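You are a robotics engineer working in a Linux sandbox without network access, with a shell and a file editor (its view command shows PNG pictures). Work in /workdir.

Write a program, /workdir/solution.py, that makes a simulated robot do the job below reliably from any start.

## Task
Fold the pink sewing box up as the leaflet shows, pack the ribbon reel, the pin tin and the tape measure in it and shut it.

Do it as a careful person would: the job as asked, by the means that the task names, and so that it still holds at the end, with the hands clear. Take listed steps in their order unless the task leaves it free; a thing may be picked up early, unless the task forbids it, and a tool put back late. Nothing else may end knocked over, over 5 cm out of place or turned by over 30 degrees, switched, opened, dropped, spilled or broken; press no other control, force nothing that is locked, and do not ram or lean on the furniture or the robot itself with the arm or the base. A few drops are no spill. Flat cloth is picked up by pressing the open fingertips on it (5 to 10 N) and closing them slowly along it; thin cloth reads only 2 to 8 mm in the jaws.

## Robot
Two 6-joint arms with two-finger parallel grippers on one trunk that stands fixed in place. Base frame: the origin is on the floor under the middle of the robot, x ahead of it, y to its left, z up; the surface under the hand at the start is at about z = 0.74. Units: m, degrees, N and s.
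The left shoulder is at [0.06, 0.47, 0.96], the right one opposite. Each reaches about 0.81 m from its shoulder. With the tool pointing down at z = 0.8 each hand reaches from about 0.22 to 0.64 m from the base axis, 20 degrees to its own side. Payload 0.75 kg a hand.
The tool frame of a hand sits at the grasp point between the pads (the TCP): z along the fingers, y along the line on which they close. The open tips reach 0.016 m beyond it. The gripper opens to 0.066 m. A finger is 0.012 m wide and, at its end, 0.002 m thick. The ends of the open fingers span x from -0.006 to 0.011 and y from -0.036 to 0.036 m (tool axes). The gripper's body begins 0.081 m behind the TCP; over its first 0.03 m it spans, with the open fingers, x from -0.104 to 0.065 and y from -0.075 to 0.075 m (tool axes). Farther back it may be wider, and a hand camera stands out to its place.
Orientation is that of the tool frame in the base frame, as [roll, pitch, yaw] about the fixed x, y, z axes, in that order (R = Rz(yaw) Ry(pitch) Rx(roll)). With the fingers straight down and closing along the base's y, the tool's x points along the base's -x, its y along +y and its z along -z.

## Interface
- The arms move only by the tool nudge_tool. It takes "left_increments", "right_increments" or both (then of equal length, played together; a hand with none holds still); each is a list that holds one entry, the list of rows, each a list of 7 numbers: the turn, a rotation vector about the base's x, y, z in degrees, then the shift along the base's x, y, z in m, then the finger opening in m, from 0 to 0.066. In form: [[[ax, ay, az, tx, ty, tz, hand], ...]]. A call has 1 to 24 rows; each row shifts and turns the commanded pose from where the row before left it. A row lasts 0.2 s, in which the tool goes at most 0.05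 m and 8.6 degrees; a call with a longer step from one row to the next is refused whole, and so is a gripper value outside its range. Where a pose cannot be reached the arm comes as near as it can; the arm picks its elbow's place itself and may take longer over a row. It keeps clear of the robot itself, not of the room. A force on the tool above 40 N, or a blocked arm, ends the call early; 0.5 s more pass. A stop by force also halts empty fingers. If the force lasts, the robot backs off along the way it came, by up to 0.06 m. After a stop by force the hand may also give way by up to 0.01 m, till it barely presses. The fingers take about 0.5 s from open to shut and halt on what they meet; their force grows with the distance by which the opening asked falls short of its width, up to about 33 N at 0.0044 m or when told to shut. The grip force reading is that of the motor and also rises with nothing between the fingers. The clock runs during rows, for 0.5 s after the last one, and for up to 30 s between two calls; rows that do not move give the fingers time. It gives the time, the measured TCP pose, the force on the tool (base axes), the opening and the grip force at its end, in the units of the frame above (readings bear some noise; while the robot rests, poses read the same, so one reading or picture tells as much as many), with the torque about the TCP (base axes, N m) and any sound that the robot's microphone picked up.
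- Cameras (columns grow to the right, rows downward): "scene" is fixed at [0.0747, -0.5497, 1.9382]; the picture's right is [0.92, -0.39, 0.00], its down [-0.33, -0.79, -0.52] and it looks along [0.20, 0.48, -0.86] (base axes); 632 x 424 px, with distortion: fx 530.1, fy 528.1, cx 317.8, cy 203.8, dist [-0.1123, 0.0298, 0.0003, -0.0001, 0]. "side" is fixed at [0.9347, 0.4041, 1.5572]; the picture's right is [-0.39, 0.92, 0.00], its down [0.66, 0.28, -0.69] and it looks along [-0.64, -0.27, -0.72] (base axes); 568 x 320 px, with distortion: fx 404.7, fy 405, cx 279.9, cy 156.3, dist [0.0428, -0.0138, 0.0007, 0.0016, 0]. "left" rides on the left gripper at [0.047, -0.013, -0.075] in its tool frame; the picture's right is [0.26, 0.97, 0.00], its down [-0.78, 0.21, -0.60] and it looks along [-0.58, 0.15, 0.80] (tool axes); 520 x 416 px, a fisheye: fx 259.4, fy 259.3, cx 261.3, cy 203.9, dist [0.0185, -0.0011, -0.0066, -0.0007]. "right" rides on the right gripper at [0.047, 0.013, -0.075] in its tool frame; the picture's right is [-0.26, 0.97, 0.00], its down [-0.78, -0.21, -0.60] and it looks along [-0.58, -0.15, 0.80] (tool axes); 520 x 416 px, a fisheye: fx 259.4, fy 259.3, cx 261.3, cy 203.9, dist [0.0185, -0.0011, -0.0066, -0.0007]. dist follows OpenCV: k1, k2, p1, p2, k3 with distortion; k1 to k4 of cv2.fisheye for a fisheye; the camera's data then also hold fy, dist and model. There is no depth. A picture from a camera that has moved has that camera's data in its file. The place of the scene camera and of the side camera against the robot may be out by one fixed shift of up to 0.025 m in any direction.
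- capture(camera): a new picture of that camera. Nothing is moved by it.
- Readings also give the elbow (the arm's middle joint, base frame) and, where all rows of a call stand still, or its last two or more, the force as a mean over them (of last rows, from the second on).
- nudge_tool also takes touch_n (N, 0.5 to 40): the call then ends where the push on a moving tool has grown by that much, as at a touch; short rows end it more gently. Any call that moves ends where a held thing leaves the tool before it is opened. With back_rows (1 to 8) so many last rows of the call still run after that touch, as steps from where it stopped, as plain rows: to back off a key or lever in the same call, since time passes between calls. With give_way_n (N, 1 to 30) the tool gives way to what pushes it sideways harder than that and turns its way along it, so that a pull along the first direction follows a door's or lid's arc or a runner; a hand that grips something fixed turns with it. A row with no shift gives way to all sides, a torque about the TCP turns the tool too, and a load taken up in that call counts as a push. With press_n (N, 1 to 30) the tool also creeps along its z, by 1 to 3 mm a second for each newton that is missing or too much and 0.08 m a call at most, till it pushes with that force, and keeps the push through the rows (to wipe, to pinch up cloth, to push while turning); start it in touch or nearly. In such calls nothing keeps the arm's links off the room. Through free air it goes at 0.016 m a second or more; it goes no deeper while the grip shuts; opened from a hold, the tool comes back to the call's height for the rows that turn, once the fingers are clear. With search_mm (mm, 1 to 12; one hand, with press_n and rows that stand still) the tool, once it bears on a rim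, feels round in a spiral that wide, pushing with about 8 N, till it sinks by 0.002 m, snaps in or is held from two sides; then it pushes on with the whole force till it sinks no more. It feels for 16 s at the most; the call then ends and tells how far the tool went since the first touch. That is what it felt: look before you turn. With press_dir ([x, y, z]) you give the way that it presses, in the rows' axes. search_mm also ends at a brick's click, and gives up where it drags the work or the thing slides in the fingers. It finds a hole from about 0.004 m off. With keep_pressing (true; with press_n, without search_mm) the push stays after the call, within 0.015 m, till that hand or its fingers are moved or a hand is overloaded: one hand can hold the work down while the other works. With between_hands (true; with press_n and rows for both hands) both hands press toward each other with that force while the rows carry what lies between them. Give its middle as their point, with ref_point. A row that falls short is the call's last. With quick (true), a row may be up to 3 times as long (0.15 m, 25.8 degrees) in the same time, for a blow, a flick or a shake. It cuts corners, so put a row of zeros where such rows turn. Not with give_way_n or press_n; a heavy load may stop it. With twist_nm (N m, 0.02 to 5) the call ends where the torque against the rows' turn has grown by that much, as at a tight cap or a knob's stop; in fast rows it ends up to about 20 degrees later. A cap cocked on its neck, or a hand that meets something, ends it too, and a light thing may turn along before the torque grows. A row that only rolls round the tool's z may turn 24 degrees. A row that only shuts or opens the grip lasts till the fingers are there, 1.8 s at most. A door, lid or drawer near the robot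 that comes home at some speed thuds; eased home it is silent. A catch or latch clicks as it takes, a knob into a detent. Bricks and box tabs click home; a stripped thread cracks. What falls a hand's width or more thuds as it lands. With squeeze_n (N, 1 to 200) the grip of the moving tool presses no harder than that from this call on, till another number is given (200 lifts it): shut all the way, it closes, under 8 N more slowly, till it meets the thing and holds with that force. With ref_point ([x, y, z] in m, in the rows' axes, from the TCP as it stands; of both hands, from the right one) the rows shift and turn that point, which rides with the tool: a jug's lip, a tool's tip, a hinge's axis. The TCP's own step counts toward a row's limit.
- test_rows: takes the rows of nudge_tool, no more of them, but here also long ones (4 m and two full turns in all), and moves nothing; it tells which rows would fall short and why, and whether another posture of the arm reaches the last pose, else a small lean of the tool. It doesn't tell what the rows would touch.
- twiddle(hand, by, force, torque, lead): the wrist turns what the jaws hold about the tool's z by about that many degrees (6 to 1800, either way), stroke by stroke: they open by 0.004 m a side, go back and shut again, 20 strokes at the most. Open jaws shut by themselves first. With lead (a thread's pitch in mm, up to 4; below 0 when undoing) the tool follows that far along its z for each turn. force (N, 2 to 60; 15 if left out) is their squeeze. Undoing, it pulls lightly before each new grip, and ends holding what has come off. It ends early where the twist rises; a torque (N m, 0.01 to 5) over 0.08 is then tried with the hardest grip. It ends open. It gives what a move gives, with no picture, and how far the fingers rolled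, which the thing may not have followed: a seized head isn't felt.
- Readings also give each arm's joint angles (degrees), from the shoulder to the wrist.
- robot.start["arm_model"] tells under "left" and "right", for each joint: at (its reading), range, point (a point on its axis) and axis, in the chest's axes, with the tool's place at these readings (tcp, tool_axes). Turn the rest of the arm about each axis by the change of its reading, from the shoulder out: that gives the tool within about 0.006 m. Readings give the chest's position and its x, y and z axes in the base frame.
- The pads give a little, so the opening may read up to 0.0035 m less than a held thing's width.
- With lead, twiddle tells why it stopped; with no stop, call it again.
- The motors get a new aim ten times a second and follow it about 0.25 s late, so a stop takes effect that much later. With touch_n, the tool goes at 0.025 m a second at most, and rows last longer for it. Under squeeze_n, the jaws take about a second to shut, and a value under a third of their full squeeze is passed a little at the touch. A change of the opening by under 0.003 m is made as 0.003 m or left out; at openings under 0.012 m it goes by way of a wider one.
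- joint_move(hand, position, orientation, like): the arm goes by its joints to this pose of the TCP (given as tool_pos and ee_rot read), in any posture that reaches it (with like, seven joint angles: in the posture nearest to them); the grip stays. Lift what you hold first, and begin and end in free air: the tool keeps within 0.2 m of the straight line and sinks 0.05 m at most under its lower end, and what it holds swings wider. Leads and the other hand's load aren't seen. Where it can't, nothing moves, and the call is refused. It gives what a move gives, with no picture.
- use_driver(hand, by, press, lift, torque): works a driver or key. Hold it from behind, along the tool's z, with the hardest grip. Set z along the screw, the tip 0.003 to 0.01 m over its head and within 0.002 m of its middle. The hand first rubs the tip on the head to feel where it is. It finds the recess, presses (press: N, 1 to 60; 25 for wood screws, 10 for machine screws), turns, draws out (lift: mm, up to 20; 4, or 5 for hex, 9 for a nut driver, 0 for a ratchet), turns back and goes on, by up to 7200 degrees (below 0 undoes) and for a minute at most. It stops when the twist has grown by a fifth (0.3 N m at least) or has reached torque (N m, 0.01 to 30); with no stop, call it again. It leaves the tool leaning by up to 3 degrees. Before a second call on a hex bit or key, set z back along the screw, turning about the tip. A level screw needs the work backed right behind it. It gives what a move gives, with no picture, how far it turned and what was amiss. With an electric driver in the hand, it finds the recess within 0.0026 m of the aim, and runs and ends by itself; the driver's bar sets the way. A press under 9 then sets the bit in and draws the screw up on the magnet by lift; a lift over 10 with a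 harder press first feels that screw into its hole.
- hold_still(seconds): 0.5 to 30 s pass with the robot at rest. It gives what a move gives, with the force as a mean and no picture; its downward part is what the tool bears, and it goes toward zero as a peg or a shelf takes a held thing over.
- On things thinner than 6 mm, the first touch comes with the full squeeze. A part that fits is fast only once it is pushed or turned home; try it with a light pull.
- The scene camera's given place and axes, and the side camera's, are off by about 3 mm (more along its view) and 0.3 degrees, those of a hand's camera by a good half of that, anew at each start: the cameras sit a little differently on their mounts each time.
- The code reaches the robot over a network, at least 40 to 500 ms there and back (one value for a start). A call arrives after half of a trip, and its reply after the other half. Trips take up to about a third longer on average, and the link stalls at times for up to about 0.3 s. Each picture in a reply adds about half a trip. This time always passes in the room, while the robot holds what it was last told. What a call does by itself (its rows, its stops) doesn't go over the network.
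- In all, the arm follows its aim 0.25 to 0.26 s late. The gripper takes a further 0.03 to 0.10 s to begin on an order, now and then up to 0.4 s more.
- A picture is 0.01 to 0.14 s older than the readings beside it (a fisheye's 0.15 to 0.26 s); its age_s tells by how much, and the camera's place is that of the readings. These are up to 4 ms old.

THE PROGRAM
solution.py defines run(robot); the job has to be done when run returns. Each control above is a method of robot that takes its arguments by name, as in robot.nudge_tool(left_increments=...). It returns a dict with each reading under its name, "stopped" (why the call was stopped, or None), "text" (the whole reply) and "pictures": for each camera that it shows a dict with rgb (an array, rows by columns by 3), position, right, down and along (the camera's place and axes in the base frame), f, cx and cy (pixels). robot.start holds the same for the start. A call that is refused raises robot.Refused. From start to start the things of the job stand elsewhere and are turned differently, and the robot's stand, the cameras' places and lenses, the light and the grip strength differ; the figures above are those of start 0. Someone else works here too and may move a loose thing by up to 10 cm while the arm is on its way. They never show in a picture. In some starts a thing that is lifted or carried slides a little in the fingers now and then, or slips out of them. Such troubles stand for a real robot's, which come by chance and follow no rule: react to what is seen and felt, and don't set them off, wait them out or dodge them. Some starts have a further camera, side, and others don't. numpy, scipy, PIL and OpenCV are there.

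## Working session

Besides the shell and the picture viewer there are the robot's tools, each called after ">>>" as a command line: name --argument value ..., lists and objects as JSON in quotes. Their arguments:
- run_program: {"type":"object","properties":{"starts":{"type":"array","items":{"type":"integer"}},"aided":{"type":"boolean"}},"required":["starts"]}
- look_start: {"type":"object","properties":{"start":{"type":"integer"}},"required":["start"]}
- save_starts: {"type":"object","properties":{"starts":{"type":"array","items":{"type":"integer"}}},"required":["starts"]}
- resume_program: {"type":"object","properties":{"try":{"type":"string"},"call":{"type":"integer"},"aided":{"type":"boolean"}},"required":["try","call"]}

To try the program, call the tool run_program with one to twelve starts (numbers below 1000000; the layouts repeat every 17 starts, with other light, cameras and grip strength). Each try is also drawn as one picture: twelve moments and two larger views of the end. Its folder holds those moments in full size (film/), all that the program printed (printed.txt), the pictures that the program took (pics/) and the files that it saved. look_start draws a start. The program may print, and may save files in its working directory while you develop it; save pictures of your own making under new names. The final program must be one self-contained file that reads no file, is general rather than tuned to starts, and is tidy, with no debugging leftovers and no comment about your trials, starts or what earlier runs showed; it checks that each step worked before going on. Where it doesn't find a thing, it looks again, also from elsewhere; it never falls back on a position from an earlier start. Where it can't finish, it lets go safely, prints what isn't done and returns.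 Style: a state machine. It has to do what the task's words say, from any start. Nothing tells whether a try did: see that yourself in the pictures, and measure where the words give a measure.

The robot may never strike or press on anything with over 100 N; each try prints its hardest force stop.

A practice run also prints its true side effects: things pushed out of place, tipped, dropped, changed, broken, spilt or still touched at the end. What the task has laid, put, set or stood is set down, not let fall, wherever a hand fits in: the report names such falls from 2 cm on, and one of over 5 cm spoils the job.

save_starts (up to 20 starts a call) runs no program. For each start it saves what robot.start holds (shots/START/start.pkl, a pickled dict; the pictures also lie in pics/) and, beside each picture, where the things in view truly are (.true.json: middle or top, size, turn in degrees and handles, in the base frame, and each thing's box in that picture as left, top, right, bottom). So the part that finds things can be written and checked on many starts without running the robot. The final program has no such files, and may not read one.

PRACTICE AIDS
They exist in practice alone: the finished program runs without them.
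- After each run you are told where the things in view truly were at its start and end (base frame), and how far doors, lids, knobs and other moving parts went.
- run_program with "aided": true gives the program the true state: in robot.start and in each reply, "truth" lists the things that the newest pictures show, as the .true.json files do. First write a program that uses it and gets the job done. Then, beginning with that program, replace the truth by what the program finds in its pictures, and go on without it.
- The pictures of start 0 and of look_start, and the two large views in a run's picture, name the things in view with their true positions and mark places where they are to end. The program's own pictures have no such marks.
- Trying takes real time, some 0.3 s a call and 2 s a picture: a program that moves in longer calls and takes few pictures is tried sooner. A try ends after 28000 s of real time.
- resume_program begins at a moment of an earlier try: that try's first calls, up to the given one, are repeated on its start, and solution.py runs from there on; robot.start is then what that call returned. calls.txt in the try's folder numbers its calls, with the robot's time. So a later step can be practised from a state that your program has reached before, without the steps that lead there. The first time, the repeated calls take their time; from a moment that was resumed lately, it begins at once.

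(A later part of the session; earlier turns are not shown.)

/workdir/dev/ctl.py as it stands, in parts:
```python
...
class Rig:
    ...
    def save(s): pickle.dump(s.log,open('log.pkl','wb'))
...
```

>>> run_program --starts '[312,313,314,315,316,317,318,319,320,321,322,329]'

```text
start 312: the program ran to its end; ended at 1100 s after 566 calls; force stops 0; side effects: none; picture: runs/062_start312/film.png
truly, at the start (base frame, m): pink sewing box middle [0.477, 0.201, 0.741], turned -2.0 degrees; ribbon reel middle [0.358, -0.129, 0.753], turned 55.0 degrees; pink sewing box inside top [0.477, 0.203, 0.743], turned -2.0 degrees; pin tin middle [0.435, -0.164, 0.753], turned 69.0 degrees; tape measure middle [0.513, -0.197, 0.753], turned 75.0 degrees; notions tray middle [0.435, -0.164, 0.744], turned 65.0 degrees; pink sewing box left side middle [0.361, 0.206, 0.741], turned to 0.0 degrees (shut 90.0, open 0.0); pink sewing box left front ear middle [0.357, 0.084, 0.741], turned to -0.0 degrees (shut 90.0, open 0.0); pink sewing box inner wall middle [0.471, 0.025, 0.741], turned to 0.0 degrees (shut 90.0, open 0.0); pink sewing box wall top middle [0.472, 0.052, 0.741], turned to -0.0 degrees (shut 90.0, open 0.0); pink sewing box front wall middle [0.473, 0.08, 0.741], turned to -0.0 degrees (shut 90.0, open 0.0); pink sewing box left back ear middle [0.366, 0.327, 0.741], turned to 0.0 degrees (shut 90.0, open 0.0); pink sewing box back wall middle [0.482, 0.323, 0.741], turned to -0.0 degrees (shut 90.0, open 0.0); pink sewing box right front ear middle [0.589, 0.075, 0.741], turned to -0.0 degrees (shut 90.0, open 0.0); pink sewing box right side middle [0.593, 0.197, 0.741], turned to 0.0 degrees (shut 90.0, open 0.0); pink sewing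 box left lid wing middle [0.38, 0.446, 0.741], turned to 0.0 degrees (shut 90.0, open 0.0)
truly, at the end (base frame, m): pink sewing box inside top [0.407, 0.07, 0.743], turned 13.0 degrees; notions tray middle [0.434, -0.164, 0.744], turned 66.0 degrees; pink sewing box wall top middle [0.428, -0.022, 0.791], turned to 82.1 degrees (shut 90.0, open 0.0); pink sewing box lid middle [0.406, 0.074, 0.787], turned to 92.4 degrees (shut 90.0, open 0.0); pink sewing box left lid wing middle [0.321, 0.052, 0.768], turned to 87.9 degrees (shut 90.0, open 0.0); pink sewing box front wall middle [0.429, -0.026, 0.766], turned to 89.5 degrees (shut 90.0, open 0.0); pink sewing box left side middle [0.318, 0.049, 0.766], turned to 89.9 degrees (shut 90.0, open 0.0); pink sewing box inner wall middle [0.427, -0.019, 0.767], turned to 97.0 degrees (shut 90.0, open 0.0); pink sewing box lid flap middle [0.426, -0.015, 0.764], turned to 87.8 degrees (shut 90.0, open 0.0); pink sewing box left back ear middle [0.324, 0.146, 0.766], turned to 89.6 degrees (shut 90.0, open 0.0); pink sewing box back wall middle [0.386, 0.163, 0.766], turned to 89.7 degrees (shut 90.0, open 0.0); pink sewing box right lid wing middle [0.492, 0.091, 0.768], turned to 87.9 degrees (shut 90.0, open 0.0); pink sewing box right side middle [0.497, 0.089, 0.766], turned to 89.4 degrees (shut 90.0, open 0.0)
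truly, parts that move: pink sewing box left side turns from 90 (shut) to 0 (open) degrees: 0 at the start, 0 to 146.6 on the way, 89.9 at the end; pink sewing box left front ear turns from 90 (shut) to 0 (open) degrees: -0 at the start, -27.9 to 136.8 on the way, 89.6 at the end; pink sewing box inner wall turns from 90 (shut) to 0 (open) degrees: 0 at the start, 0 to 110.2 on the way, 97 at the end; pink sewing box wall top turns from 90 (shut) to 0 (open) degrees: -0 at the start, -0 to 97.3 on the way, 82.1 at the end; pink sewing box front wall turns from 90 (shut) to 0 (open) degrees: -0 at the start, -0 to 90.5 on the way, 89.5 at the end; pink sewing box left back ear turns from 90 (shut) to 0 (open) degrees: 0 at the start, -27.9 to 148.1 on the way, 89.6 at the end; pink sewing box back wall turns from 90 (shut) to 0 (open) degrees: -0 at the start, -2.3 to 90.5 on the way, 89.7 at the end; pink sewing box right front ear turns from 90 (shut) to 0 (open) degrees: -0 at the start, -26 to 140.4 on the way, 89.6 at the end
The box is folded, packed and shut.

start 313: the program ran to its end; ended at 950 s after 523 calls; force stops 0; side effects: none; picture: runs/062_start313/film.png
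truly, at the start (base frame, m): pink sewing box middle [0.439, 0.14, 0.741], turned 25.0 degrees; ribbon reel middle [0.441, -0.366, 0.753], turned 130.0 degrees; pink sewing box inside top [0.438, 0.142, 0.743], turned 25.0 degrees; pin tin middle [0.495, -0.3, 0.753], turned 144.0 degrees; tape measure middle [0.547, -0.234, 0.753], turned 150.0 degrees; pink sewing box left side middle [0.334, 0.091, 0.741], turned to 0.0 degrees (shut 90.0, open 0.0); notions tray middle [0.495, -0.3, 0.744], turned 140.0 degrees; pink sewing box left front ear middle [0.386, -0.02, 0.741], turned to -0.0 degrees (shut 90.0, open 0.0); pink sewing box left back ear middle [0.283, 0.2, 0.741], turned to 0.0 degrees (shut 90.0, open 0.0); pink sewing box front wall middle [0.491, 0.031, 0.741], turned to -0.0 degrees (shut 90.0, open 0.0); pink sewing box back wall middle [0.387, 0.25, 0.741], turned to -0.0 degrees (shut 90.0, open 0.0); pink sewing box wall top middle [0.503, 0.005, 0.741], turned to -0.0 degrees (shut 90.0, open 0.0); pink sewing box inner wall middle [0.514, -0.019, 0.741], turned to 0.0 degrees (shut 90.0, open 0.0); pink sewing box left lid wing middle [0.24, 0.313, 0.741], turned to 0.0 degrees (shut 90.0, open 0.0); pink sewing box right side middle [0.544, 0.19, 0.741], turned to 0.0 degrees (shut 90.0, open 0.0); pink sewing box lid middle [0.338, 0.355, 0.741], turned to 0.0 degrees (shut 90.0, open 0.0)
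truly, at the end (base frame, m): pink sewing box inside top [0.408, 0.058, 0.743], turned 12.0 degrees; pink sewing box lid middle [0.407, 0.062, 0.787], turned to 92.1 degrees (shut 90.0, open 0.0); notions tray middle [0.494, -0.303, 0.744], turned 140.0 degrees; pink sewing box left lid wing middle [0.322, 0.041, 0.768], turned to 87.9 degrees (shut 90.0, open 0.0); pink sewing box left side middle [0.318, 0.037, 0.766], turned to 89.4 degrees (shut 90.0, open 0.0); pink sewing box wall top middle [0.428, -0.035, 0.791], turned to 80.8 degrees (shut 90.0, open 0.0); pink sewing box back wall middle [0.387, 0.151, 0.766], turned to 90.0 degrees (shut 90.0, open 0.0); pink sewing box inner wall middle [0.427, -0.031, 0.767], turned to 98.3 degrees (shut 90.0, open 0.0); pink sewing box front wall middle [0.429, -0.038, 0.766], turned to 89.5 degrees (shut 90.0, open 0.0); pink sewing box right lid wing middle [0.493, 0.078, 0.768], turned to 87.9 degrees (shut 90.0, open 0.0); pink sewing box right side middle [0.498, 0.076, 0.766], turned to 89.5 degrees (shut 90.0, open 0.0)
truly, parts that move: pink sewing box left side turns from 90 (shut) to 0 (open) degrees: 0 at the start, 0 to 142.8 on the way, 89.4 at the end; pink sewing box left front ear turns from 90 (shut) to 0 (open) degrees: -0 at the start, -18.6 to 145.6 on the way, 89.6 at the end; pink sewing box left back ear turns from 90 (shut) to 0 (open) degrees: 0 at the start, -18.6 to 152.3 on the way, 90 at the end; pink sewing box front wall turns from 90 (shut) to 0 (open) degrees: -0 at the start, -0 to 90.5 on the way, 89.5 at the end; pink sewing box back wall turns from 90 (shut) to 0 (open) degrees: -0 at the start, -2.4 to 90.5 on the way, 90 at the end; pink sewing box wall top turns from 90 (shut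) to 0 (open) degrees: -0 at the start, -0 to 97 on the way, 80.8 at the end; pink sewing box inner wall turns from 90 (shut) to 0 (open) degrees: 0 at the start, 0 to 109.7 on the way, 98.3 at the end; pink sewing box left lid wing turns from 90 (shut) to 0 (open) degrees: 0 at the start, 0 to 148.2 on the way, 87.9 at the end
The box is folded, packed and shut.

start 314: the program ran to its end; ended at 881 s after 502 calls; force stops 0; side effects: none; picture: runs/062_start314/film.png
truly, at the start (base frame, m): pink sewing box middle [0.355, 0.109, 0.741], turned 9.0 degrees; ribbon reel middle [0.408, -0.384, 0.753], turned -167.0 degrees; pink sewing box inside top [0.355, 0.111, 0.743], turned 9.0 degrees; pin tin middle [0.376, -0.305, 0.753], turned -153.0 degrees; tape measure middle [0.341, -0.228, 0.753], turned -147.0 degrees; pink sewing box front wall middle [0.373, -0.011, 0.741], turned to -0.0 degrees (shut 90.0, open 0.0); pink sewing box wall top middle [0.377, -0.039, 0.741], turned to -0.0 degrees (shut 90.0, open 0.0); notions tray middle [0.376, -0.305, 0.744], turned -157.0 degrees; pink sewing box inner wall middle [0.382, -0.066, 0.741], turned to 0.0 degrees (shut 90.0, open 0.0); pink sewing box left front ear middle [0.259, -0.03, 0.741], turned to -0.0 degrees (shut 90.0, open 0.0); pink sewing box left side middle [0.24, 0.091, 0.741], turned to 0.0 degrees (shut 90.0, open 0.0); pink sewing box right front ear middle [0.488, 0.005, 0.741], turned to -0.0 degrees (shut 90.0, open 0.0); pink sewing box right side middle [0.47, 0.126, 0.741], turned to 0.0 degrees (shut 90.0, open 0.0); pink sewing box back wall middle [0.337, 0.229, 0.741], turned to -0.0 degrees (shut 90.0, open 0.0); pink sewing box left back ear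 middle [0.222, 0.211, 0.741], turned to 0.0 degrees (shut 90.0, open 0.0); pink sewing box right back ear middle [0.451, 0.246, 0.741], turned to 0.0 degrees (shut 90.0, open 0.0)
truly, at the end (base frame, m): pink sewing box inside top [0.402, 0.048, 0.743], turned 9.0 degrees; notions tray middle [0.375, -0.305, 0.744], turned -157.0 degrees; pink sewing box lid middle [0.401, 0.051, 0.787], turned to 91.6 degrees (shut 90.0, open 0.0); pink sewing box left lid wing middle [0.315, 0.034, 0.768], turned to 87.9 degrees (shut 90.0, open 0.0); pink sewing box left side middle [0.312, 0.032, 0.766], turned to 89.4 degrees (shut 90.0, open 0.0); pink sewing box wall top middle [0.417, -0.046, 0.791], turned to 81.1 degrees (shut 90.0, open 0.0); pink sewing box back wall middle [0.387, 0.141, 0.766], turned to 90.5 degrees (shut 90.0, open 0.0); pink sewing box inner wall middle [0.416, -0.042, 0.767], turned to 98.0 degrees (shut 90.0, open 0.0); pink sewing box front wall middle [0.417, -0.049, 0.766], turned to 89.5 degrees (shut 90.0, open 0.0); pink sewing box right lid wing middle [0.488, 0.062, 0.768], turned to 87.9 degrees (shut 90.0, open 0.0); pink sewing box right side middle [0.493, 0.061, 0.766], turned to 89.5 degrees (shut 90.0, open 0.0); red test lead middle [0.719, -0.317, 0.758]; yellow test lead middle [0.727, -0.296, 0.753]; blue test lead middle [0.725, -0.337, 0.754]; black test lead middle [0.719, -0.398, 0.758]; sewing box leaflet middle [0.746, 0.077, 0.873], turned -109.0 degrees
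truly, parts that move: pink sewing box front wall turns from 90 (shut) to 0 (open) degrees: -0 at the start, -0 to 90.5 on the way, 89.5 at the end; pink sewing box wall top turns from 90 (shut) to 0 (open) degrees: -0 at the start, -0 to 97.2 on the way, 81.1 at the end; pink sewing box inner wall turns from 90 (shut) to 0 (open) degrees: 0 at the start, 0 to 109.7 on the way, 98 at the end; pink sewing box left front ear turns from 90 (shut) to 0 (open) degrees: -0 at the start, -22.6 to 145.3 on the way, 89.6 at the end; pink sewing box left side turns from 90 (shut) to 0 (open) degrees: 0 at the start, 0 to 144.2 on the way, 89.4 at the end; pink sewing box right front ear turns from 90 (shut) to 0 (open) degrees: -0 at the start, -24.1 to 139 on the way, 89.6 at the end; pink sewing box right side turns from 90 (shut) to 0 (open) degrees: 0 at the start, 0 to 144.8 on the way, 89.5 at the end; pink sewing box back wall turns from 90 (shut) to 0 (open) degrees: -0 at the start, -2.3 to 90.5 on the way, 90.5 at the end
The box is folded, packed and shut.

start 315: the program ran to its end; ended at 872 s after 503 calls; force stops 0; side effects: none; picture: runs/062_start315/film.png
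truly, at the start (base frame, m): pink sewing box middle [0.355, 0.049, 0.741], turned -3.0 degrees; ribbon reel middle [0.357, -0.297, 0.753], turned 53.0 degrees; pink sewing box inside top [0.355, 0.051, 0.743], turned -3.0 degrees; pin tin middle [0.432, -0.336, 0.753], turned 67.0 degrees; tape measure middle [0.509, -0.373, 0.753], turned 73.0 degrees; pink sewing box left side middle [0.239, 0.055, 0.741], turned to 0.0 degrees (shut 90.0, open 0.0); pink sewing box front wall middle [0.348, -0.072, 0.741], turned to -0.0 degrees (shut 90.0, open 0.0); pink sewing box right side middle [0.471, 0.043, 0.741], turned to 0.0 degrees (shut 90.0, open 0.0); pink sewing box back wall middle [0.361, 0.17, 0.741], turned to -0.0 degrees (shut 90.0, open 0.0); pink sewing box wall top middle [0.347, -0.1, 0.741], turned to -0.0 degrees (shut 90.0, open 0.0); notions tray middle [0.432, -0.336, 0.744], turned 63.0 degrees; pink sewing box left front ear middle [0.232, -0.067, 0.741], turned to -0.0 degrees (shut 90.0, open 0.0); pink sewing box right front ear middle [0.464, -0.079, 0.741], turned to -0.0 degrees (shut 90.0, open 0.0); pink sewing box inner wall middle [0.346, -0.127, 0.741], turned to 0.0 degrees (shut 90.0, open 0.0); pink sewing box left back ear middle [0.245, 0.176, 0.741], turned to 0.0 degrees (shut 90.0, open 0.0); pink sewing box right back ear middle [0.476, 0.164, 0.741], turned to 0.0 degrees (shut 90.0, open 0.0)
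truly, at the end (base frame, m): pink sewing box inside top [0.395, 0.058, 0.743], turned 11.0 degrees; pink sewing box lid middle [0.394, 0.062, 0.787], turned to 92.4 degrees (shut 90.0, open 0.0); notions tray middle [0.432, -0.336, 0.744], turned 63.0 degrees; pink sewing box left lid wing middle [0.308, 0.042, 0.768], turned to 87.9 degrees (shut 90.0, open 0.0); pink sewing box left side middle [0.305, 0.038, 0.766], turned to 89.4 degrees (shut 90.0, open 0.0); pink sewing box wall top middle [0.413, -0.035, 0.791], turned to 81.1 degrees (shut 90.0, open 0.0); pink sewing box back wall middle [0.376, 0.151, 0.766], turned to 89.7 degrees (shut 90.0, open 0.0); pink sewing box inner wall middle [0.413, -0.032, 0.767], turned to 98.0 degrees (shut 90.0, open 0.0); pink sewing box front wall middle [0.414, -0.039, 0.766], turned to 89.5 degrees (shut 90.0, open 0.0); pink sewing box right side middle [0.485, 0.074, 0.766], turned to 90.4 degrees (shut 90.0, open 0.0); sewing box leaflet middle [0.679, 0.11, 0.873], turned -106.0 degrees; red test lead middle [0.719, -0.311, 0.758]; yellow test lead middle [0.725, -0.291, 0.753]; blue test lead middle [0.726, -0.332, 0.754]; black test lead middle [0.725, -0.393, 0.758]
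truly, parts that move: pink sewing box left side turns from 90 (shut) to 0 (open) degrees: 0 at the start, 0 to 145.1 on the way, 89.4 at the end; pink sewing box front wall turns from 90 (shut) to 0 (open) degrees: -0 at the start, -0 to 90.5 on the way, 89.5 at the end; pink sewing box right side turns from 90 (shut) to 0 (open) degrees: 0 at the start, 0 to 148.2 on the way, 90.4 at the end; pink sewing box back wall turns from 90 (shut) to 0 (open) degrees: -0 at the start, -2.3 to 90.5 on the way, 89.7 at the end; pink sewing box wall top turns from 90 (shut) to 0 (open) degrees: -0 at the start, -0 to 100.3 on the way, 81.1 at the end; pink sewing box left front ear turns from 90 (shut) to 0 (open) degrees: -0 at the start, -24.9 to 145.6 on the way, 89.6 at the end; pink sewing box right front ear turns from 90 (shut) to 0 (open) degrees: -0 at the start, -34 to 129.7 on the way, 89.6 at the end; pink sewing box inner wall turns from 90 (shut) to 0 (open) degrees: 0 at the start, 0 to 109.9 on the way, 98 at the end
The box is folded, packed and shut.

start 316: the program ran to its end; ended at 1001 s after 551 calls; force stops 0; side effects: none; picture: runs/062_start316/film.png
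truly, at the start (base frame, m): pink sewing box middle [0.453, 0.109, 0.741], turned -3.0 degrees; ribbon reel middle [0.461, -0.217, 0.753], turned 75.0 degrees; pink sewing box inside top [0.453, 0.11, 0.743], turned -3.0 degrees; pin tin middle [0.546, -0.225, 0.753], turned 89.0 degrees; tape measure middle [0.631, -0.23, 0.753], turned 95.0 degrees; pink sewing box left side middle [0.337, 0.115, 0.741], turned to 0.0 degrees (shut 90.0, open 0.0); pink sewing box left front ear middle [0.33, -0.007, 0.741], turned to -0.0 degrees (shut 90.0, open 0.0); pink sewing box inner wall middle [0.443, -0.068, 0.741], turned to 0.0 degrees (shut 90.0, open 0.0); pink sewing box left back ear middle [0.344, 0.235, 0.741], turned to 0.0 degrees (shut 90.0, open 0.0); pink sewing box wall top middle [0.445, -0.04, 0.741], turned to -0.0 degrees (shut 90.0, open 0.0); pink sewing box front wall middle [0.446, -0.013, 0.741], turned to -0.0 degrees (shut 90.0, open 0.0); notions tray middle [0.546, -0.225, 0.744], turned 85.0 degrees; pink sewing box back wall middle [0.459, 0.23, 0.741], turned to -0.0 degrees (shut 90.0, open 0.0); pink sewing box right side middle [0.569, 0.102, 0.741], turned to 0.0 degrees (shut 90.0, open 0.0); pink sewing box right front ear middle [0.562, -0.02, 0.741], turned to -0.0 degrees (shut 90.0, open 0.0); pink sewing box left lid wing middle [0.36, 0.355, 0.741], turned to 0.0 degrees (shut 90.0, open 0.0)
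truly, at the end (base frame, m): pink sewing box inside top [0.405, 0.048, 0.743], turned 12.0 degrees; pink sewing box lid middle [0.405, 0.051, 0.787], turned to 92.4 degrees (shut 90.0, open 0.0); pink sewing box left lid wing middle [0.32, 0.03, 0.768], turned to 87.9 degrees (shut 90.0, open 0.0); pink sewing box left side middle [0.316, 0.027, 0.766], turned to 89.5 degrees (shut 90.0, open 0.0); pink sewing box wall top middle [0.426, -0.045, 0.791], turned to 82.6 degrees (shut 90.0, open 0.0); pink sewing box back wall middle [0.385, 0.141, 0.766], turned to 89.7 degrees (shut 90.0, open 0.0); pink sewing box inner wall middle [0.425, -0.041, 0.767], turned to 96.5 degrees (shut 90.0, open 0.0); notions tray middle [0.548, -0.221, 0.744], turned 86.0 degrees; pink sewing box front wall middle [0.427, -0.048, 0.766], turned to 89.5 degrees (shut 90.0, open 0.0); pink sewing box right lid wing middle [0.491, 0.068, 0.768], turned to 87.9 degrees (shut 90.0, open 0.0); pink sewing box right side middle [0.495, 0.066, 0.766], turned to 89.8 degrees (shut 90.0, open 0.0)
truly, parts that move: pink sewing box left side turns from 90 (shut) to 0 (open) degrees: 0 at the start, 0 to 142.5 on the way, 89.5 at the end; pink sewing box left front ear turns from 90 (shut) to 0 (open) degrees: -0 at the start, -17.9 to 142.8 on the way, 89.6 at the end; pink sewing box inner wall turns from 90 (shut) to 0 (open) degrees: 0 at the start, 0 to 108.1 on the way, 96.5 at the end; pink sewing box left back ear turns from 90 (shut) to 0 (open) degrees: 0 at the start, -17.9 to 154.8 on the way, 90.8 at the end; pink sewing box wall top turns from 90 (shut) to 0 (open) degrees: -0 at the start, -0 to 99.7 on the way, 82.6 at the end; pink sewing box front wall turns from 90 (shut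) to 0 (open) degrees: -0 at the start, -0 to 90.5 on the way, 89.5 at the end; pink sewing box back wall turns from 90 (shut) to 0 (open) degrees: -0 at the start, -2.4 to 90.5 on the way, 89.7 at the end; pink sewing box right side turns from 90 (shut) to 0 (open) degrees: 0 at the start, 0 to 146.5 on the way, 89.8 at the end
pack: stopped in row 4 (right hand): the held thing left the tool; the commanded pose is now the measured one
The box is folded, packed and shut.

start 317: the program ran to its end; ended at 864 s after 519 calls; force stops 0; side effects: none; picture: runs/062_start317/film.png
truly, at the start (base frame, m): pink sewing box middle [0.459, 0.173, 0.741], turned -8.0 degrees; ribbon reel middle [0.335, -0.174, 0.753], turned 77.0 degrees; pink sewing box inside top [0.46, 0.174, 0.743], turned -8.0 degrees; pin tin middle [0.42, -0.179, 0.753], turned 91.0 degrees; tape measure middle [0.504, -0.181, 0.753], turned 97.0 degrees; notions tray middle [0.42, -0.179, 0.744], turned 87.0 degrees; pink sewing box left front ear middle [0.328, 0.066, 0.741], turned to -0.0 degrees (shut 90.0, open 0.0); pink sewing box left side middle [0.344, 0.188, 0.741], turned to 0.0 degrees (shut 90.0, open 0.0); pink sewing box inner wall middle [0.436, -0.002, 0.741], turned to 0.0 degrees (shut 90.0, open 0.0); pink sewing box front wall middle [0.443, 0.052, 0.741], turned to -0.0 degrees (shut 90.0, open 0.0); pink sewing box wall top middle [0.44, 0.025, 0.741], turned to -0.0 degrees (shut 90.0, open 0.0); pink sewing box left back ear middle [0.36, 0.307, 0.741], turned to 0.0 degrees (shut 90.0, open 0.0); pink sewing box right front ear middle [0.558, 0.036, 0.741], turned to -0.0 degrees (shut 90.0, open 0.0); pink sewing box back wall middle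 [0.475, 0.293, 0.741], turned to -0.0 degrees (shut 90.0, open 0.0)
truly, at the end (base frame, m): pink sewing box inside top [0.413, 0.071, 0.743], turned 12.0 degrees; pink sewing box lid middle [0.412, 0.074, 0.787], turned to 92.5 degrees (shut 90.0, open 0.0); notions tray middle [0.423, -0.178, 0.744], turned 87.0 degrees; pink sewing box left lid wing middle [0.327, 0.053, 0.768], turned to 87.9 degrees (shut 90.0, open 0.0); pink sewing box left side middle [0.323, 0.05, 0.766], turned to 89.5 degrees (shut 90.0, open 0.0); pink sewing box wall top middle [0.433, -0.022, 0.791], turned to 82.0 degrees (shut 90.0, open 0.0); pink sewing box back wall middle [0.393, 0.164, 0.766], turned to 89.5 degrees (shut 90.0, open 0.0); pink sewing box inner wall middle [0.432, -0.019, 0.767], turned to 97.1 degrees (shut 90.0, open 0.0); pink sewing box front wall middle [0.433, -0.025, 0.766], turned to 89.5 degrees (shut 90.0, open 0.0); pink sewing box right side middle [0.502, 0.089, 0.766], turned to 90.0 degrees (shut 90.0, open 0.0)
truly, parts that move: pink sewing box left front ear turns from 90 (shut) to 0 (open) degrees: -0 at the start, -11.5 to 145.8 on the way, 89.6 at the end; pink sewing box left side turns from 90 (shut) to 0 (open) degrees: 0 at the start, 0 to 140 on the way, 89.5 at the end; pink sewing box inner wall turns from 90 (shut) to 0 (open) degrees: 0 at the start, 0 to 110 on the way, 97.1 at the end; pink sewing box front wall turns from 90 (shut) to 0 (open) degrees: -0 at the start, -0 to 90.5 on the way, 89.5 at the end; pink sewing box wall top turns from 90 (shut) to 0 (open) degrees: -0 at the start, -0 to 98.8 on the way, 82 at the end; pink sewing box left back ear turns from 90 (shut) to 0 (open) degrees: 0 at the start, -11.5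 to 152.1 on the way, 90.5 at the end; pink sewing box right front ear turns from 90 (shut) to 0 (open) degrees: -0 at the start, -27.9 to 131.6 on the way, 89.6 at the end; pink sewing box back wall turns from 90 (shut) to 0 (open) degrees: -0 at the start, -2.4 to 90.5 on the way, 89.5 at the end
The box is folded, packed and shut.

start 318: the program ran to its end; ended at 988 s after 545 calls; force stops 0; side effects: none; picture: runs/062_start318/film.png
truly, at the start (base frame, m): pink sewing box middle [0.446, 0.192, 0.741], turned -2.0 degrees; ribbon reel middle [0.426, -0.347, 0.753], turned -177.0 degrees; pink sewing box inside top [0.446, 0.194, 0.743], turned -2.0 degrees; pin tin middle [0.407, -0.264, 0.753], turned -163.0 degrees; tape measure middle [0.386, -0.183, 0.753], turned -157.0 degrees; pink sewing box left side middle [0.33, 0.196, 0.741], turned to 0.0 degrees (shut 90.0, open 0.0); notions tray middle [0.407, -0.264, 0.744], turned -167.0 degrees; pink sewing box left front ear middle [0.326, 0.074, 0.741], turned to -0.0 degrees (shut 90.0, open 0.0); pink sewing box front wall middle [0.442, 0.071, 0.741], turned to -0.0 degrees (shut 90.0, open 0.0); pink sewing box inner wall middle [0.44, 0.016, 0.741], turned to 0.0 degrees (shut 90.0, open 0.0); pink sewing box wall top middle [0.441, 0.043, 0.741], turned to -0.0 degrees (shut 90.0, open 0.0); pink sewing box left back ear middle [0.334, 0.317, 0.741], turned to 0.0 degrees (shut 90.0, open 0.0); pink sewing box back wall middle [0.45, 0.313, 0.741], turned to -0.0 degrees (shut 90.0, open 0.0); pink sewing box right side middle [0.562, 0.189, 0.741], turned to 0.0 degrees (shut 90.0, open 0.0); pink sewing box right front ear middle [0.558, 0.066, 0.741], turned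 to -0.0 degrees (shut 90.0, open 0.0); pink sewing box left lid wing middle [0.347, 0.436, 0.741], turned to 0.0 degrees (shut 90.0, open 0.0)
truly, at the end (base frame, m): pink sewing box inside top [0.406, 0.059, 0.743], turned 11.0 degrees; notions tray middle [0.407, -0.264, 0.744], turned -167.0 degrees; pink sewing box lid middle [0.406, 0.062, 0.787], turned to 91.8 degrees (shut 90.0, open 0.0); pink sewing box left lid wing middle [0.32, 0.042, 0.768], turned to 87.9 degrees (shut 90.0, open 0.0); pink sewing box left side middle [0.317, 0.039, 0.766], turned to 89.5 degrees (shut 90.0, open 0.0); pink sewing box wall top middle [0.425, -0.035, 0.791], turned to 81.6 degrees (shut 90.0, open 0.0); pink sewing box back wall middle [0.388, 0.152, 0.766], turned to 90.3 degrees (shut 90.0, open 0.0); pink sewing box inner wall middle [0.424, -0.031, 0.767], turned to 97.4 degrees (shut 90.0, open 0.0); pink sewing box front wall middle [0.425, -0.038, 0.766], turned to 89.5 degrees (shut 90.0, open 0.0); pink sewing box right lid wing middle [0.492, 0.076, 0.768], turned to 87.9 degrees (shut 90.0, open 0.0); pink sewing box right side middle [0.497, 0.075, 0.766], turned to 89.4 degrees (shut 90.0, open 0.0)
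truly, parts that move: pink sewing box left side turns from 90 (shut) to 0 (open) degrees: 0 at the start, 0 to 144.9 on the way, 89.5 at the end; pink sewing box left front ear turns from 90 (shut) to 0 (open) degrees: -0 at the start, -24.5 to 143.4 on the way, 89.6 at the end; pink sewing box front wall turns from 90 (shut) to 0 (open) degrees: -0 at the start, -0 to 90.5 on the way, 89.5 at the end; pink sewing box inner wall turns from 90 (shut) to 0 (open) degrees: 0 at the start, 0 to 109.7 on the way, 97.4 at the end; pink sewing box wall top turns from 90 (shut) to 0 (open) degrees: -0 at the start, -0 to 97 on the way, 81.6 at the end; pink sewing box left back ear turns from 90 (shut) to 0 (open) degrees: 0 at the start, -24.4 to 154.9 on the way, 90.8 at the end; pink sewing box back wall turns from 90 (shut) to 0 (open) degrees: -0 at the start, -2.3 to 90.5 on the way, 90.3 at the end; pink sewing box right side turns from 90 (shut) to 0 (open) degrees: 0 at the start, 0 to 144.7 on the way, 89.4 at the end
The box is folded, packed and shut.

start 319: the program ran to its end; ended at 988 s after 496 calls; force stops 0; side effects: none; picture: runs/062_start319/film.png
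truly, at the start (base frame, m): pink sewing box middle [0.35, 0.156, 0.741], turned 28.0 degrees; ribbon reel middle [0.476, -0.2, 0.753], turned -51.0 degrees; pink sewing box inside top [0.349, 0.158, 0.743], turned 28.0 degrees; pin tin middle [0.42, -0.264, 0.753], turned -37.0 degrees; tape measure middle [0.367, -0.33, 0.753], turned -31.0 degrees; notions tray middle [0.42, -0.264, 0.744], turned -41.0 degrees; pink sewing box left side middle [0.247, 0.102, 0.741], turned to 0.0 degrees (shut 90.0, open 0.0); pink sewing box left front ear middle [0.305, -0.006, 0.741], turned to -0.0 degrees (shut 90.0, open 0.0); pink sewing box front wall middle [0.407, 0.049, 0.741], turned to -0.0 degrees (shut 90.0, open 0.0); pink sewing box wall top middle [0.42, 0.025, 0.741], turned to -0.0 degrees (shut 90.0, open 0.0); pink sewing box inner wall middle [0.433, 0.0, 0.741], turned to 0.0 degrees (shut 90.0, open 0.0); pink sewing box left back ear middle [0.191, 0.208, 0.741], turned to 0.0 degrees (shut 90.0, open 0.0); pink sewing box back wall middle [0.293, 0.263, 0.741], turned to -0.0 degrees (shut 90.0, open 0.0); pink sewing box right side middle [0.452, 0.211, 0.741], turned to 0.0 degrees (shut 90.0, open 0.0); pink sewing box right front ear middle [0.51, 0.103, 0.741], turned to -0.0 degrees (shut 90.0, open 0.0); pink sewing box right back ear middle [0.395, 0.317, 0.741], turned to 0.0 degrees (shut 90.0, open 0.0)
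truly, at the end (base frame, m): pink sewing box inside top [0.39, 0.049, 0.743], turned 7.0 degrees; notions tray middle [0.42, -0.264, 0.744], turned -41.0 degrees; pink sewing box lid middle [0.389, 0.053, 0.787], turned to 92.8 degrees (shut 90.0, open 0.0); pink sewing box left lid wing middle [0.303, 0.04, 0.768], turned to 87.9 degrees (shut 90.0, open 0.0); pink sewing box left side middle [0.299, 0.036, 0.766], turned to 89.8 degrees (shut 90.0, open 0.0); pink sewing box wall top middle [0.402, -0.045, 0.791], turned to 82.1 degrees (shut 90.0, open 0.0); pink sewing box back wall middle [0.378, 0.144, 0.766], turned to 89.2 degrees (shut 90.0, open 0.0); pink sewing box inner wall middle [0.401, -0.041, 0.767], turned to 97.0 degrees (shut 90.0, open 0.0); pink sewing box front wall middle [0.402, -0.048, 0.766], turned to 89.5 degrees (shut 90.0, open 0.0); pink sewing box right lid wing middle [0.477, 0.062, 0.768], turned to 87.9 degrees (shut 90.0, open 0.0); pink sewing box right side middle [0.481, 0.059, 0.766], turned to 89.6 degrees (shut 90.0, open 0.0); red test lead middle [0.733, -0.26, 0.758]; blue test lead middle [0.74, -0.28, 0.754]; black test lead middle [0.737, -0.341, 0.758]; yellow test lead middle [0.74, -0.239, 0.753]; sewing box leaflet middle [0.694, 0.181, 0.873], turned -102.0 degrees
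truly, parts that move: pink sewing box left side turns from 90 (shut) to 0 (open) degrees: 0 at the start, 0 to 146.4 on the way, 89.8 at the end; pink sewing box left front ear turns from 90 (shut) to 0 (open) degrees: -0 at the start, -27.9 to 137.8 on the way, 89.6 at the end; pink sewing box front wall turns from 90 (shut) to 0 (open) degrees: -0 at the start, -0.2 to 90.5 on the way, 89.5 at the end; pink sewing box wall top turns from 90 (shut) to 0 (open) degrees: -0 at the start, -0 to 98.6 on the way, 82.1 at the end; pink sewing box inner wall turns from 90 (shut) to 0 (open) degrees: 0 at the start, 0 to 107.7 on the way, 97 at the end; pink sewing box left back ear turns from 90 (shut) to 0 (open) degrees: 0 at the start, -27.9 to 148.3 on the way, 89.5 at the end; pink sewing box back wall turns from 90 (shut) to 0 (open) degrees: -0 at the start, -2.4 to 90.5 on the way, 89.2 at the end; pink sewing box right side turns from 90 (shut) to 0 (open) degrees: 0 at the start, 0 to 144 on the way, 89.6 at the end
The box is folded, packed and shut.

start 320: the program ran to its end; ended at 854 s after 537 calls; force stops 0; side effects: none; picture: runs/062_start320/film.png
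truly, at the start (base frame, m): pink sewing box middle [0.478, 0.197, 0.741], turned -1.0 degrees; ribbon reel middle [0.31, -0.194, 0.753], turned 94.0 degrees; pink sewing box inside top [0.478, 0.198, 0.743], turned -1.0 degrees; pin tin middle [0.393, -0.173, 0.753], turned 108.0 degrees; tape measure middle [0.474, -0.15, 0.753], turned 114.0 degrees; notions tray middle [0.393, -0.173, 0.744], turned 104.0 degrees; pink sewing box left side middle [0.362, 0.199, 0.741], turned to 0.0 degrees (shut 90.0, open 0.0); pink sewing box left front ear middle [0.359, 0.077, 0.741], turned to -0.0 degrees (shut 90.0, open 0.0); pink sewing box front wall middle [0.475, 0.075, 0.741], turned to -0.0 degrees (shut 90.0, open 0.0); pink sewing box inner wall middle [0.474, 0.02, 0.741], turned to 0.0 degrees (shut 90.0, open 0.0); pink sewing box left back ear middle [0.364, 0.32, 0.741], turned to 0.0 degrees (shut 90.0, open 0.0); pink sewing box wall top middle [0.474, 0.047, 0.741], turned to -0.0 degrees (shut 90.0, open 0.0); pink sewing box back wall middle [0.48, 0.318, 0.741], turned to -0.0 degrees (shut 90.0, open 0.0); pink sewing box right side middle [0.594, 0.194, 0.741], turned to 0.0 degrees (shut 90.0, open 0.0); pink sewing box right front ear middle [0.591, 0.072, 0.741], turned to -0.0 degrees (shut 90.0, open 0.0); pink sewing box right back ear middle [0.596, 0.315, 0.741], turned to 0.0 degrees (shut 90.0, open 0.0)
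truly, at the end (base frame, m): pink sewing box inside top [0.411, 0.062, 0.743], turned 14.0 degrees; pink sewing box lid middle [0.411, 0.065, 0.787], turned to 91.7 degrees (shut 90.0, open 0.0); notions tray middle [0.393, -0.173, 0.744], turned 104.0 degrees; pink sewing box left lid wing middle [0.326, 0.042, 0.768], turned to 87.9 degrees (shut 90.0, open 0.0); pink sewing box left side middle [0.323, 0.039, 0.766], turned to 89.4 degrees (shut 90.0, open 0.0); pink sewing box wall top middle [0.434, -0.03, 0.791], turned to 81.4 degrees (shut 90.0, open 0.0); pink sewing box back wall middle [0.389, 0.154, 0.766], turned to 90.3 degrees (shut 90.0, open 0.0); pink sewing box inner wall middle [0.433, -0.027, 0.767], turned to 97.7 degrees (shut 90.0, open 0.0); pink sewing box front wall middle [0.435, -0.033, 0.766], turned to 89.5 degrees (shut 90.0, open 0.0); pink sewing box right side middle [0.501, 0.083, 0.766], turned to 89.5 degrees (shut 90.0, open 0.0)
truly, parts that move: pink sewing box left side turns from 90 (shut) to 0 (open) degrees: 0 at the start, 0 to 144.7 on the way, 89.4 at the end; pink sewing box left front ear turns from 90 (shut) to 0 (open) degrees: -0 at the start, -23.8 to 140.9 on the way, 89.6 at the end; pink sewing box front wall turns from 90 (shut) to 0 (open) degrees: -0 at the start, -0 to 90.5 on the way, 89.5 at the end; pink sewing box inner wall turns from 90 (shut) to 0 (open) degrees: 0 at the start, 0 to 109.2 on the way, 97.7 at the end; pink sewing box left back ear turns from 90 (shut) to 0 (open) degrees: 0 at the start, -23.7 to 153.9 on the way, 89.8 at the end; pink sewing box wall top turns from 90 (shut) to 0 (open) degrees: -0 at the start, -0 to 100.1 on the way, 81.4 at the end; pink sewing box back wall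 turns from 90 (shut) to 0 (open) degrees: -0 at the start, -2.3 to 90.5 on the way, 90.3 at the end; pink sewing box right side turns from 90 (shut) to 0 (open) degrees: 0 at the start, 0 to 145.5 on the way, 89.5 at the end
The box is folded, packed and shut.

start 321: the program ran to its end; ended at 914 s after 542 calls; force stops 0; side effects: none; picture: runs/062_start321/film.png
truly, at the start (base frame, m): pink sewing box middle [0.404, 0.082, 0.741], turned -2.0 degrees; ribbon reel middle [0.492, -0.251, 0.753], turned -86.0 degrees; pink sewing box inside top [0.404, 0.084, 0.743], turned -2.0 degrees; pin tin middle [0.409, -0.272, 0.753], turned -72.0 degrees; tape measure middle [0.328, -0.295, 0.753], turned -66.0 degrees; pink sewing box left front ear middle [0.283, -0.037, 0.741], turned to -0.0 degrees (shut 90.0, open 0.0); pink sewing box left side middle [0.287, 0.086, 0.741], turned to 0.0 degrees (shut 90.0, open 0.0); notions tray middle [0.409, -0.272, 0.744], turned -76.0 degrees; pink sewing box front wall middle [0.399, -0.039, 0.741], turned to -0.0 degrees (shut 90.0, open 0.0); pink sewing box wall top middle [0.399, -0.067, 0.741], turned to -0.0 degrees (shut 90.0, open 0.0); pink sewing box inner wall middle [0.398, -0.095, 0.741], turned to 0.0 degrees (shut 90.0, open 0.0); pink sewing box left back ear middle [0.292, 0.206, 0.741], turned to 0.0 degrees (shut 90.0, open 0.0); pink sewing box back wall middle [0.408, 0.203, 0.741], turned to -0.0 degrees (shut 90.0, open 0.0); pink sewing box right front ear middle [0.515, -0.044, 0.741], turned to -0.0 degrees (shut 90.0, open 0.0); pink sewing box right side middle [0.52, 0.078, 0.741], turned to 0.0 degrees (shut 90.0, open 0.0); pink sewing box right back ear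 middle [0.523, 0.199, 0.741], turned to 0.0 degrees (shut 90.0, open 0.0)
truly, at the end (base frame, m): pink sewing box inside top [0.405, 0.055, 0.743], turned 14.0 degrees; notions tray middle [0.409, -0.272, 0.744], turned -76.0 degrees; pink sewing box lid middle [0.404, 0.059, 0.787], turned to 93.3 degrees (shut 90.0, open 0.0); pink sewing box left lid wing middle [0.319, 0.036, 0.768], turned to 87.9 degrees (shut 90.0, open 0.0); pink sewing box left side middle [0.316, 0.032, 0.766], turned to 89.7 degrees (shut 90.0, open 0.0); pink sewing box wall top middle [0.427, -0.038, 0.791], turned to 80.1 degrees (shut 90.0, open 0.0); pink sewing box back wall middle [0.383, 0.148, 0.766], turned to 88.8 degrees (shut 90.0, open 0.0); pink sewing box inner wall middle [0.426, -0.034, 0.768], turned to 98.9 degrees (shut 90.0, open 0.0); pink sewing box lid flap middle [0.425, -0.03, 0.764], turned to 86.7 degrees (shut 90.0, open 0.0); pink sewing box front wall middle [0.428, -0.041, 0.766], turned to 89.5 degrees (shut 90.0, open 0.0); pink sewing box right lid wing middle [0.49, 0.077, 0.768], turned to 87.9 degrees (shut 90.0, open 0.0); pink sewing box right side middle [0.495, 0.075, 0.766], turned to 89.5 degrees (shut 90.0, open 0.0); red test lead middle [0.721, -0.369, 0.758]; yellow test lead middle [0.73, -0.349, 0.753]; blue test lead middle [0.726, -0.39, 0.754]; black test lead middle [0.717, -0.45, 0.758]
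truly, parts that move: pink sewing box left front ear turns from 90 (shut) to 0 (open) degrees: -0 at the start, -27.3 to 138.1 on the way, 89.6 at the end; pink sewing box left side turns from 90 (shut) to 0 (open) degrees: 0 at the start, 0 to 145.9 on the way, 89.7 at the end; pink sewing box front wall turns from 90 (shut) to 0 (open) degrees: -0 at the start, -0 to 90.5 on the way, 89.5 at the end; pink sewing box wall top turns from 90 (shut) to 0 (open) degrees: -0 at the start, -0 to 96.8 on the way, 80.1 at the end; pink sewing box inner wall turns from 90 (shut) to 0 (open) degrees: 0 at the start, 0 to 110.1 on the way, 98.9 at the end; pink sewing box left back ear turns from 90 (shut) to 0 (open) degrees: 0 at the start, -27.3 to 153.2 on the way, 90 at the end; pink sewing box back wall turns from 90 (shut) to 0 (open) degrees: -0 at the start, -2.4 to 90.5 on the way, 88.8 at the end; pink sewing box right front ear turns from 90 (shut) to 0 (open) degrees: -0 at the start, -24.3 to 141.7 on the way, 89.6 at the end
The box is folded, packed and shut.

start 322: the program ran to its end; ended at 1043 s after 581 calls; force stops 0; side effects: none; picture: runs/062_start322/film.png
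truly, at the start (base frame, m): pink sewing box middle [0.5, 0.267, 0.741], turned -9.0 degrees; ribbon reel middle [0.505, -0.165, 0.753], turned -133.0 degrees; pink sewing box inside top [0.5, 0.268, 0.743], turned -9.0 degrees; pin tin middle [0.434, -0.118, 0.753], turned -119.0 degrees; tape measure middle [0.362, -0.074, 0.753], turned -113.0 degrees; pink sewing box left front ear middle [0.367, 0.163, 0.741], turned to -0.0 degrees (shut 90.0, open 0.0); pink sewing box left side middle [0.385, 0.284, 0.741], turned to 0.0 degrees (shut 90.0, open 0.0); pink sewing box front wall middle [0.482, 0.147, 0.741], turned to -0.0 degrees (shut 90.0, open 0.0); pink sewing box wall top middle [0.478, 0.119, 0.741], turned to -0.0 degrees (shut 90.0, open 0.0); pink sewing box inner wall middle [0.474, 0.092, 0.741], turned to 0.0 degrees (shut 90.0, open 0.0); pink sewing box left back ear middle [0.403, 0.403, 0.741], turned to 0.0 degrees (shut 90.0, open 0.0); pink sewing box right front ear middle [0.597, 0.128, 0.741], turned to -0.0 degrees (shut 90.0, open 0.0); notions tray middle [0.434, -0.118, 0.744], turned -123.0 degrees; pink sewing box back wall middle [0.518, 0.386, 0.741], turned to -0.0 degrees (shut 90.0, open 0.0); pink sewing box right side middle [0.615, 0.249, 0.741], turned to 0.0 degrees (shut 90.0, open 0.0); pink sewing box right back ear middle [0.633, 0.369, 0.741], turned to 0.0 degrees (shut 90.0, open 0.0)
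truly, at the end (base frame, m): pink sewing box middle [0.417, 0.125, 0.741], turned 9.0 degrees; pink sewing box inside top [0.417, 0.127, 0.743], turned 9.0 degrees; notions tray middle [0.433, -0.116, 0.744], turned -123.0 degrees; pink sewing box lid middle [0.416, 0.13, 0.787], turned to 92.5 degrees (shut 90.0, open 0.0); pink sewing box wall top middle [0.432, 0.033, 0.791], turned to 82.5 degrees (shut 90.0, open 0.0); pink sewing box left lid wing middle [0.33, 0.114, 0.768], turned to 87.9 degrees (shut 90.0, open 0.0); pink sewing box front wall middle [0.433, 0.029, 0.766], turned to 89.5 degrees (shut 90.0, open 0.0); pink sewing box left side middle [0.327, 0.11, 0.766], turned to 89.4 degrees (shut 90.0, open 0.0); pink sewing box inner wall middle [0.432, 0.037, 0.767], turned to 96.6 degrees (shut 90.0, open 0.0); pink sewing box lid flap middle [0.431, 0.04, 0.764], turned to 87.6 degrees (shut 90.0, open 0.0); pink sewing box left back ear middle [0.339, 0.207, 0.766], turned to 89.6 degrees (shut 90.0, open 0.0); pink sewing box back wall middle [0.402, 0.221, 0.766], turned to 89.6 degrees (shut 90.0, open 0.0); pink sewing box right lid wing middle [0.503, 0.142, 0.768], turned to 87.9 degrees (shut 90.0, open 0.0); pink sewing box right side middle [0.508, 0.14, 0.766], turned to 89.8 degrees (shut 90.0, open 0.0)
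truly, parts that move: pink sewing box left front ear turns from 90 (shut) to 0 (open) degrees: -0 at the start, -13.2 to 142.1 on the way, 89.6 at the end; pink sewing box left side turns from 90 (shut) to 0 (open) degrees: 0 at the start, 0 to 140.9 on the way, 89.4 at the end; pink sewing box front wall turns from 90 (shut) to 0 (open) degrees: -0 at the start, -0 to 90.5 on the way, 89.5 at the end; pink sewing box wall top turns from 90 (shut) to 0 (open) degrees: -0 at the start, -0 to 97.9 on the way, 82.5 at the end; pink sewing box inner wall turns from 90 (shut) to 0 (open) degrees: 0 at the start, 0 to 109.9 on the way, 96.6 at the end; pink sewing box left back ear turns from 90 (shut) to 0 (open) degrees: 0 at the start, -13.2 to 154.7 on the way, 89.6 at the end; pink sewing box right front ear turns from 90 (shut) to 0 (open) degrees: -0 at the start, -27.9 to 140 on the way, 89.6 at the end; pink sewing box back wall turns from 90 (shut) to 0 (open) degrees: -0 at the start, -2.3 to 90.5 on the way, 89.6 at the end
The box is folded, packed and shut.

start 329: the program ran to its end; ended at 935 s after 578 calls; force stops 0; side effects: none; picture: runs/062_start329/film.png
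truly, at the start (base frame, m): pink sewing box middle [0.477, 0.201, 0.741], turned -2.0 degrees; ribbon reel middle [0.358, -0.129, 0.753], turned 55.0 degrees; pink sewing box inside top [0.477, 0.203, 0.743], turned -2.0 degrees; pin tin middle [0.435, -0.164, 0.753], turned 69.0 degrees; tape measure middle [0.513, -0.197, 0.753], turned 75.0 degrees; notions tray middle [0.435, -0.164, 0.744], turned 65.0 degrees; pink sewing box left side middle [0.361, 0.206, 0.741], turned to 0.0 degrees (shut 90.0, open 0.0); pink sewing box left front ear middle [0.357, 0.084, 0.741], turned to -0.0 degrees (shut 90.0, open 0.0); pink sewing box inner wall middle [0.471, 0.025, 0.741], turned to 0.0 degrees (shut 90.0, open 0.0); pink sewing box front wall middle [0.473, 0.08, 0.741], turned to -0.0 degrees (shut 90.0, open 0.0); pink sewing box wall top middle [0.472, 0.052, 0.741], turned to -0.0 degrees (shut 90.0, open 0.0); pink sewing box left back ear middle [0.366, 0.327, 0.741], turned to 0.0 degrees (shut 90.0, open 0.0); pink sewing box back wall middle [0.482, 0.323, 0.741], turned to -0.0 degrees (shut 90.0, open 0.0); pink sewing box right side middle [0.593, 0.197, 0.741], turned to 0.0 degrees (shut 90.0, open 0.0); pink sewing box right front ear middle [0.589, 0.075, 0.741], turned to -0.0 degrees (shut 90.0, open 0.0); pink sewing box left lid wing middle [0.381, 0.446, 0.741], turned to 0.0 degrees (shut 90.0, open 0.0)
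truly, at the end (base frame, m): pink sewing box inside top [0.408, 0.071, 0.743], turned 10.0 degrees; notions tray middle [0.435, -0.165, 0.744], turned 66.0 degrees; pink sewing box wall top middle [0.424, -0.023, 0.791], turned to 81.4 degrees (shut 90.0, open 0.0); pink sewing box lid middle [0.407, 0.076, 0.787], turned to 94.0 degrees (shut 90.0, open 0.0); pink sewing box left lid wing middle [0.321, 0.058, 0.768], turned to 87.9 degrees (shut 90.0, open 0.0); pink sewing box front wall middle [0.425, -0.026, 0.766], turned to 89.5 degrees (shut 90.0, open 0.0); pink sewing box left side middle [0.318, 0.053, 0.766], turned to 89.7 degrees (shut 90.0, open 0.0); pink sewing box inner wall middle [0.424, -0.019, 0.767], turned to 97.6 degrees (shut 90.0, open 0.0); pink sewing box lid flap middle [0.423, -0.015, 0.764], turned to 85.8 degrees (shut 90.0, open 0.0); pink sewing box left back ear middle [0.329, 0.15, 0.766], turned to 89.5 degrees (shut 90.0, open 0.0); pink sewing box back wall middle [0.392, 0.165, 0.766], turned to 88.0 degrees (shut 90.0, open 0.0); pink sewing box right side middle [0.499, 0.085, 0.766], turned to 90.0 degrees (shut 90.0, open 0.0)
truly, parts that move: pink sewing box left side turns from 90 (shut) to 0 (open) degrees: 0 at the start, 0 to 145.5 on the way, 89.7 at the end; pink sewing box left front ear turns from 90 (shut) to 0 (open) degrees: -0 at the start, -26.1 to 145 on the way, 89.6 at the end; pink sewing box inner wall turns from 90 (shut) to 0 (open) degrees: 0 at the start, 0 to 110.3 on the way, 97.6 at the end; pink sewing box front wall turns from 90 (shut) to 0 (open) degrees: -0 at the start, -0 to 90.5 on the way, 89.5 at the end; pink sewing box wall top turns from 90 (shut) to 0 (open) degrees: -0 at the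 start, -0 to 97.3 on the way, 81.4 at the end; pink sewing box left back ear turns from 90 (shut) to 0 (open) degrees: 0 at the start, -26.1 to 151.4 on the way, 89.5 at the end; pink sewing box back wall turns from 90 (shut) to 0 (open) degrees: -0 at the start, -2.4 to 90.5 on the way, 88 at the end; pink sewing box right side turns from 90 (shut) to 0 (open) degrees: 0 at the start, 0 to 151.5 on the way, 90 at the end
The box is folded, packed and shut.
```

```bash
cd /workdir && cmp solution.py final_v2.py && cmp solution.py runs/062_start312/solution.py && echo same && python3 - <<'E'
import glob,os
from PIL import Image,ImageDraw
runs=sorted(glob.glob('runs/062_*')); W=Image.new('RGB',(6*330,4*264))
for i,r in enumerate(runs):
    num=lambda p:int(os.path.basename(p).split('_')[0])
    lefts=sorted(glob.glob(r+'/pics/*_left.png'),key=num); ln={num(p) for p in lefts}
    solo=[num(p) for p in sorted(glob.glob(r+'/pics/*_right.png'),key=num) if num(p)-1 not in ln and num(p)<num(lefts[-1])]
    before=[p for p in lefts if num(p)>solo[-1]][0]
    for k,p in enumerate((before,lefts[-1])):
        im=Image.open(p).convert('RGB').crop((70,0,420,280)).resize((330,264)); ImageDraw.Draw(im).text((4,250),r[-3:],fill=(255,255,0)); W.paste(im,(330*(i%6),264*(2*(i//6)+k)))
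W.save('/tmp/ends.png')
E
ls runs/062_start316/pics | grep png | tail -30 | sed 's/.png//' | tr '\n' ' '
```

```text
same
459_right 460_scene 461_side 469_left 470_right 471_scene 472_side 477_right 481_right 493_right 495_right 500_right 514_left 515_right 516_scene 517_side 520_right 524_right 537_right 539_right 543_right 559_right 562_left 563_right 564_scene 565_side 585_left 586_right 587_scene 588_side 
```

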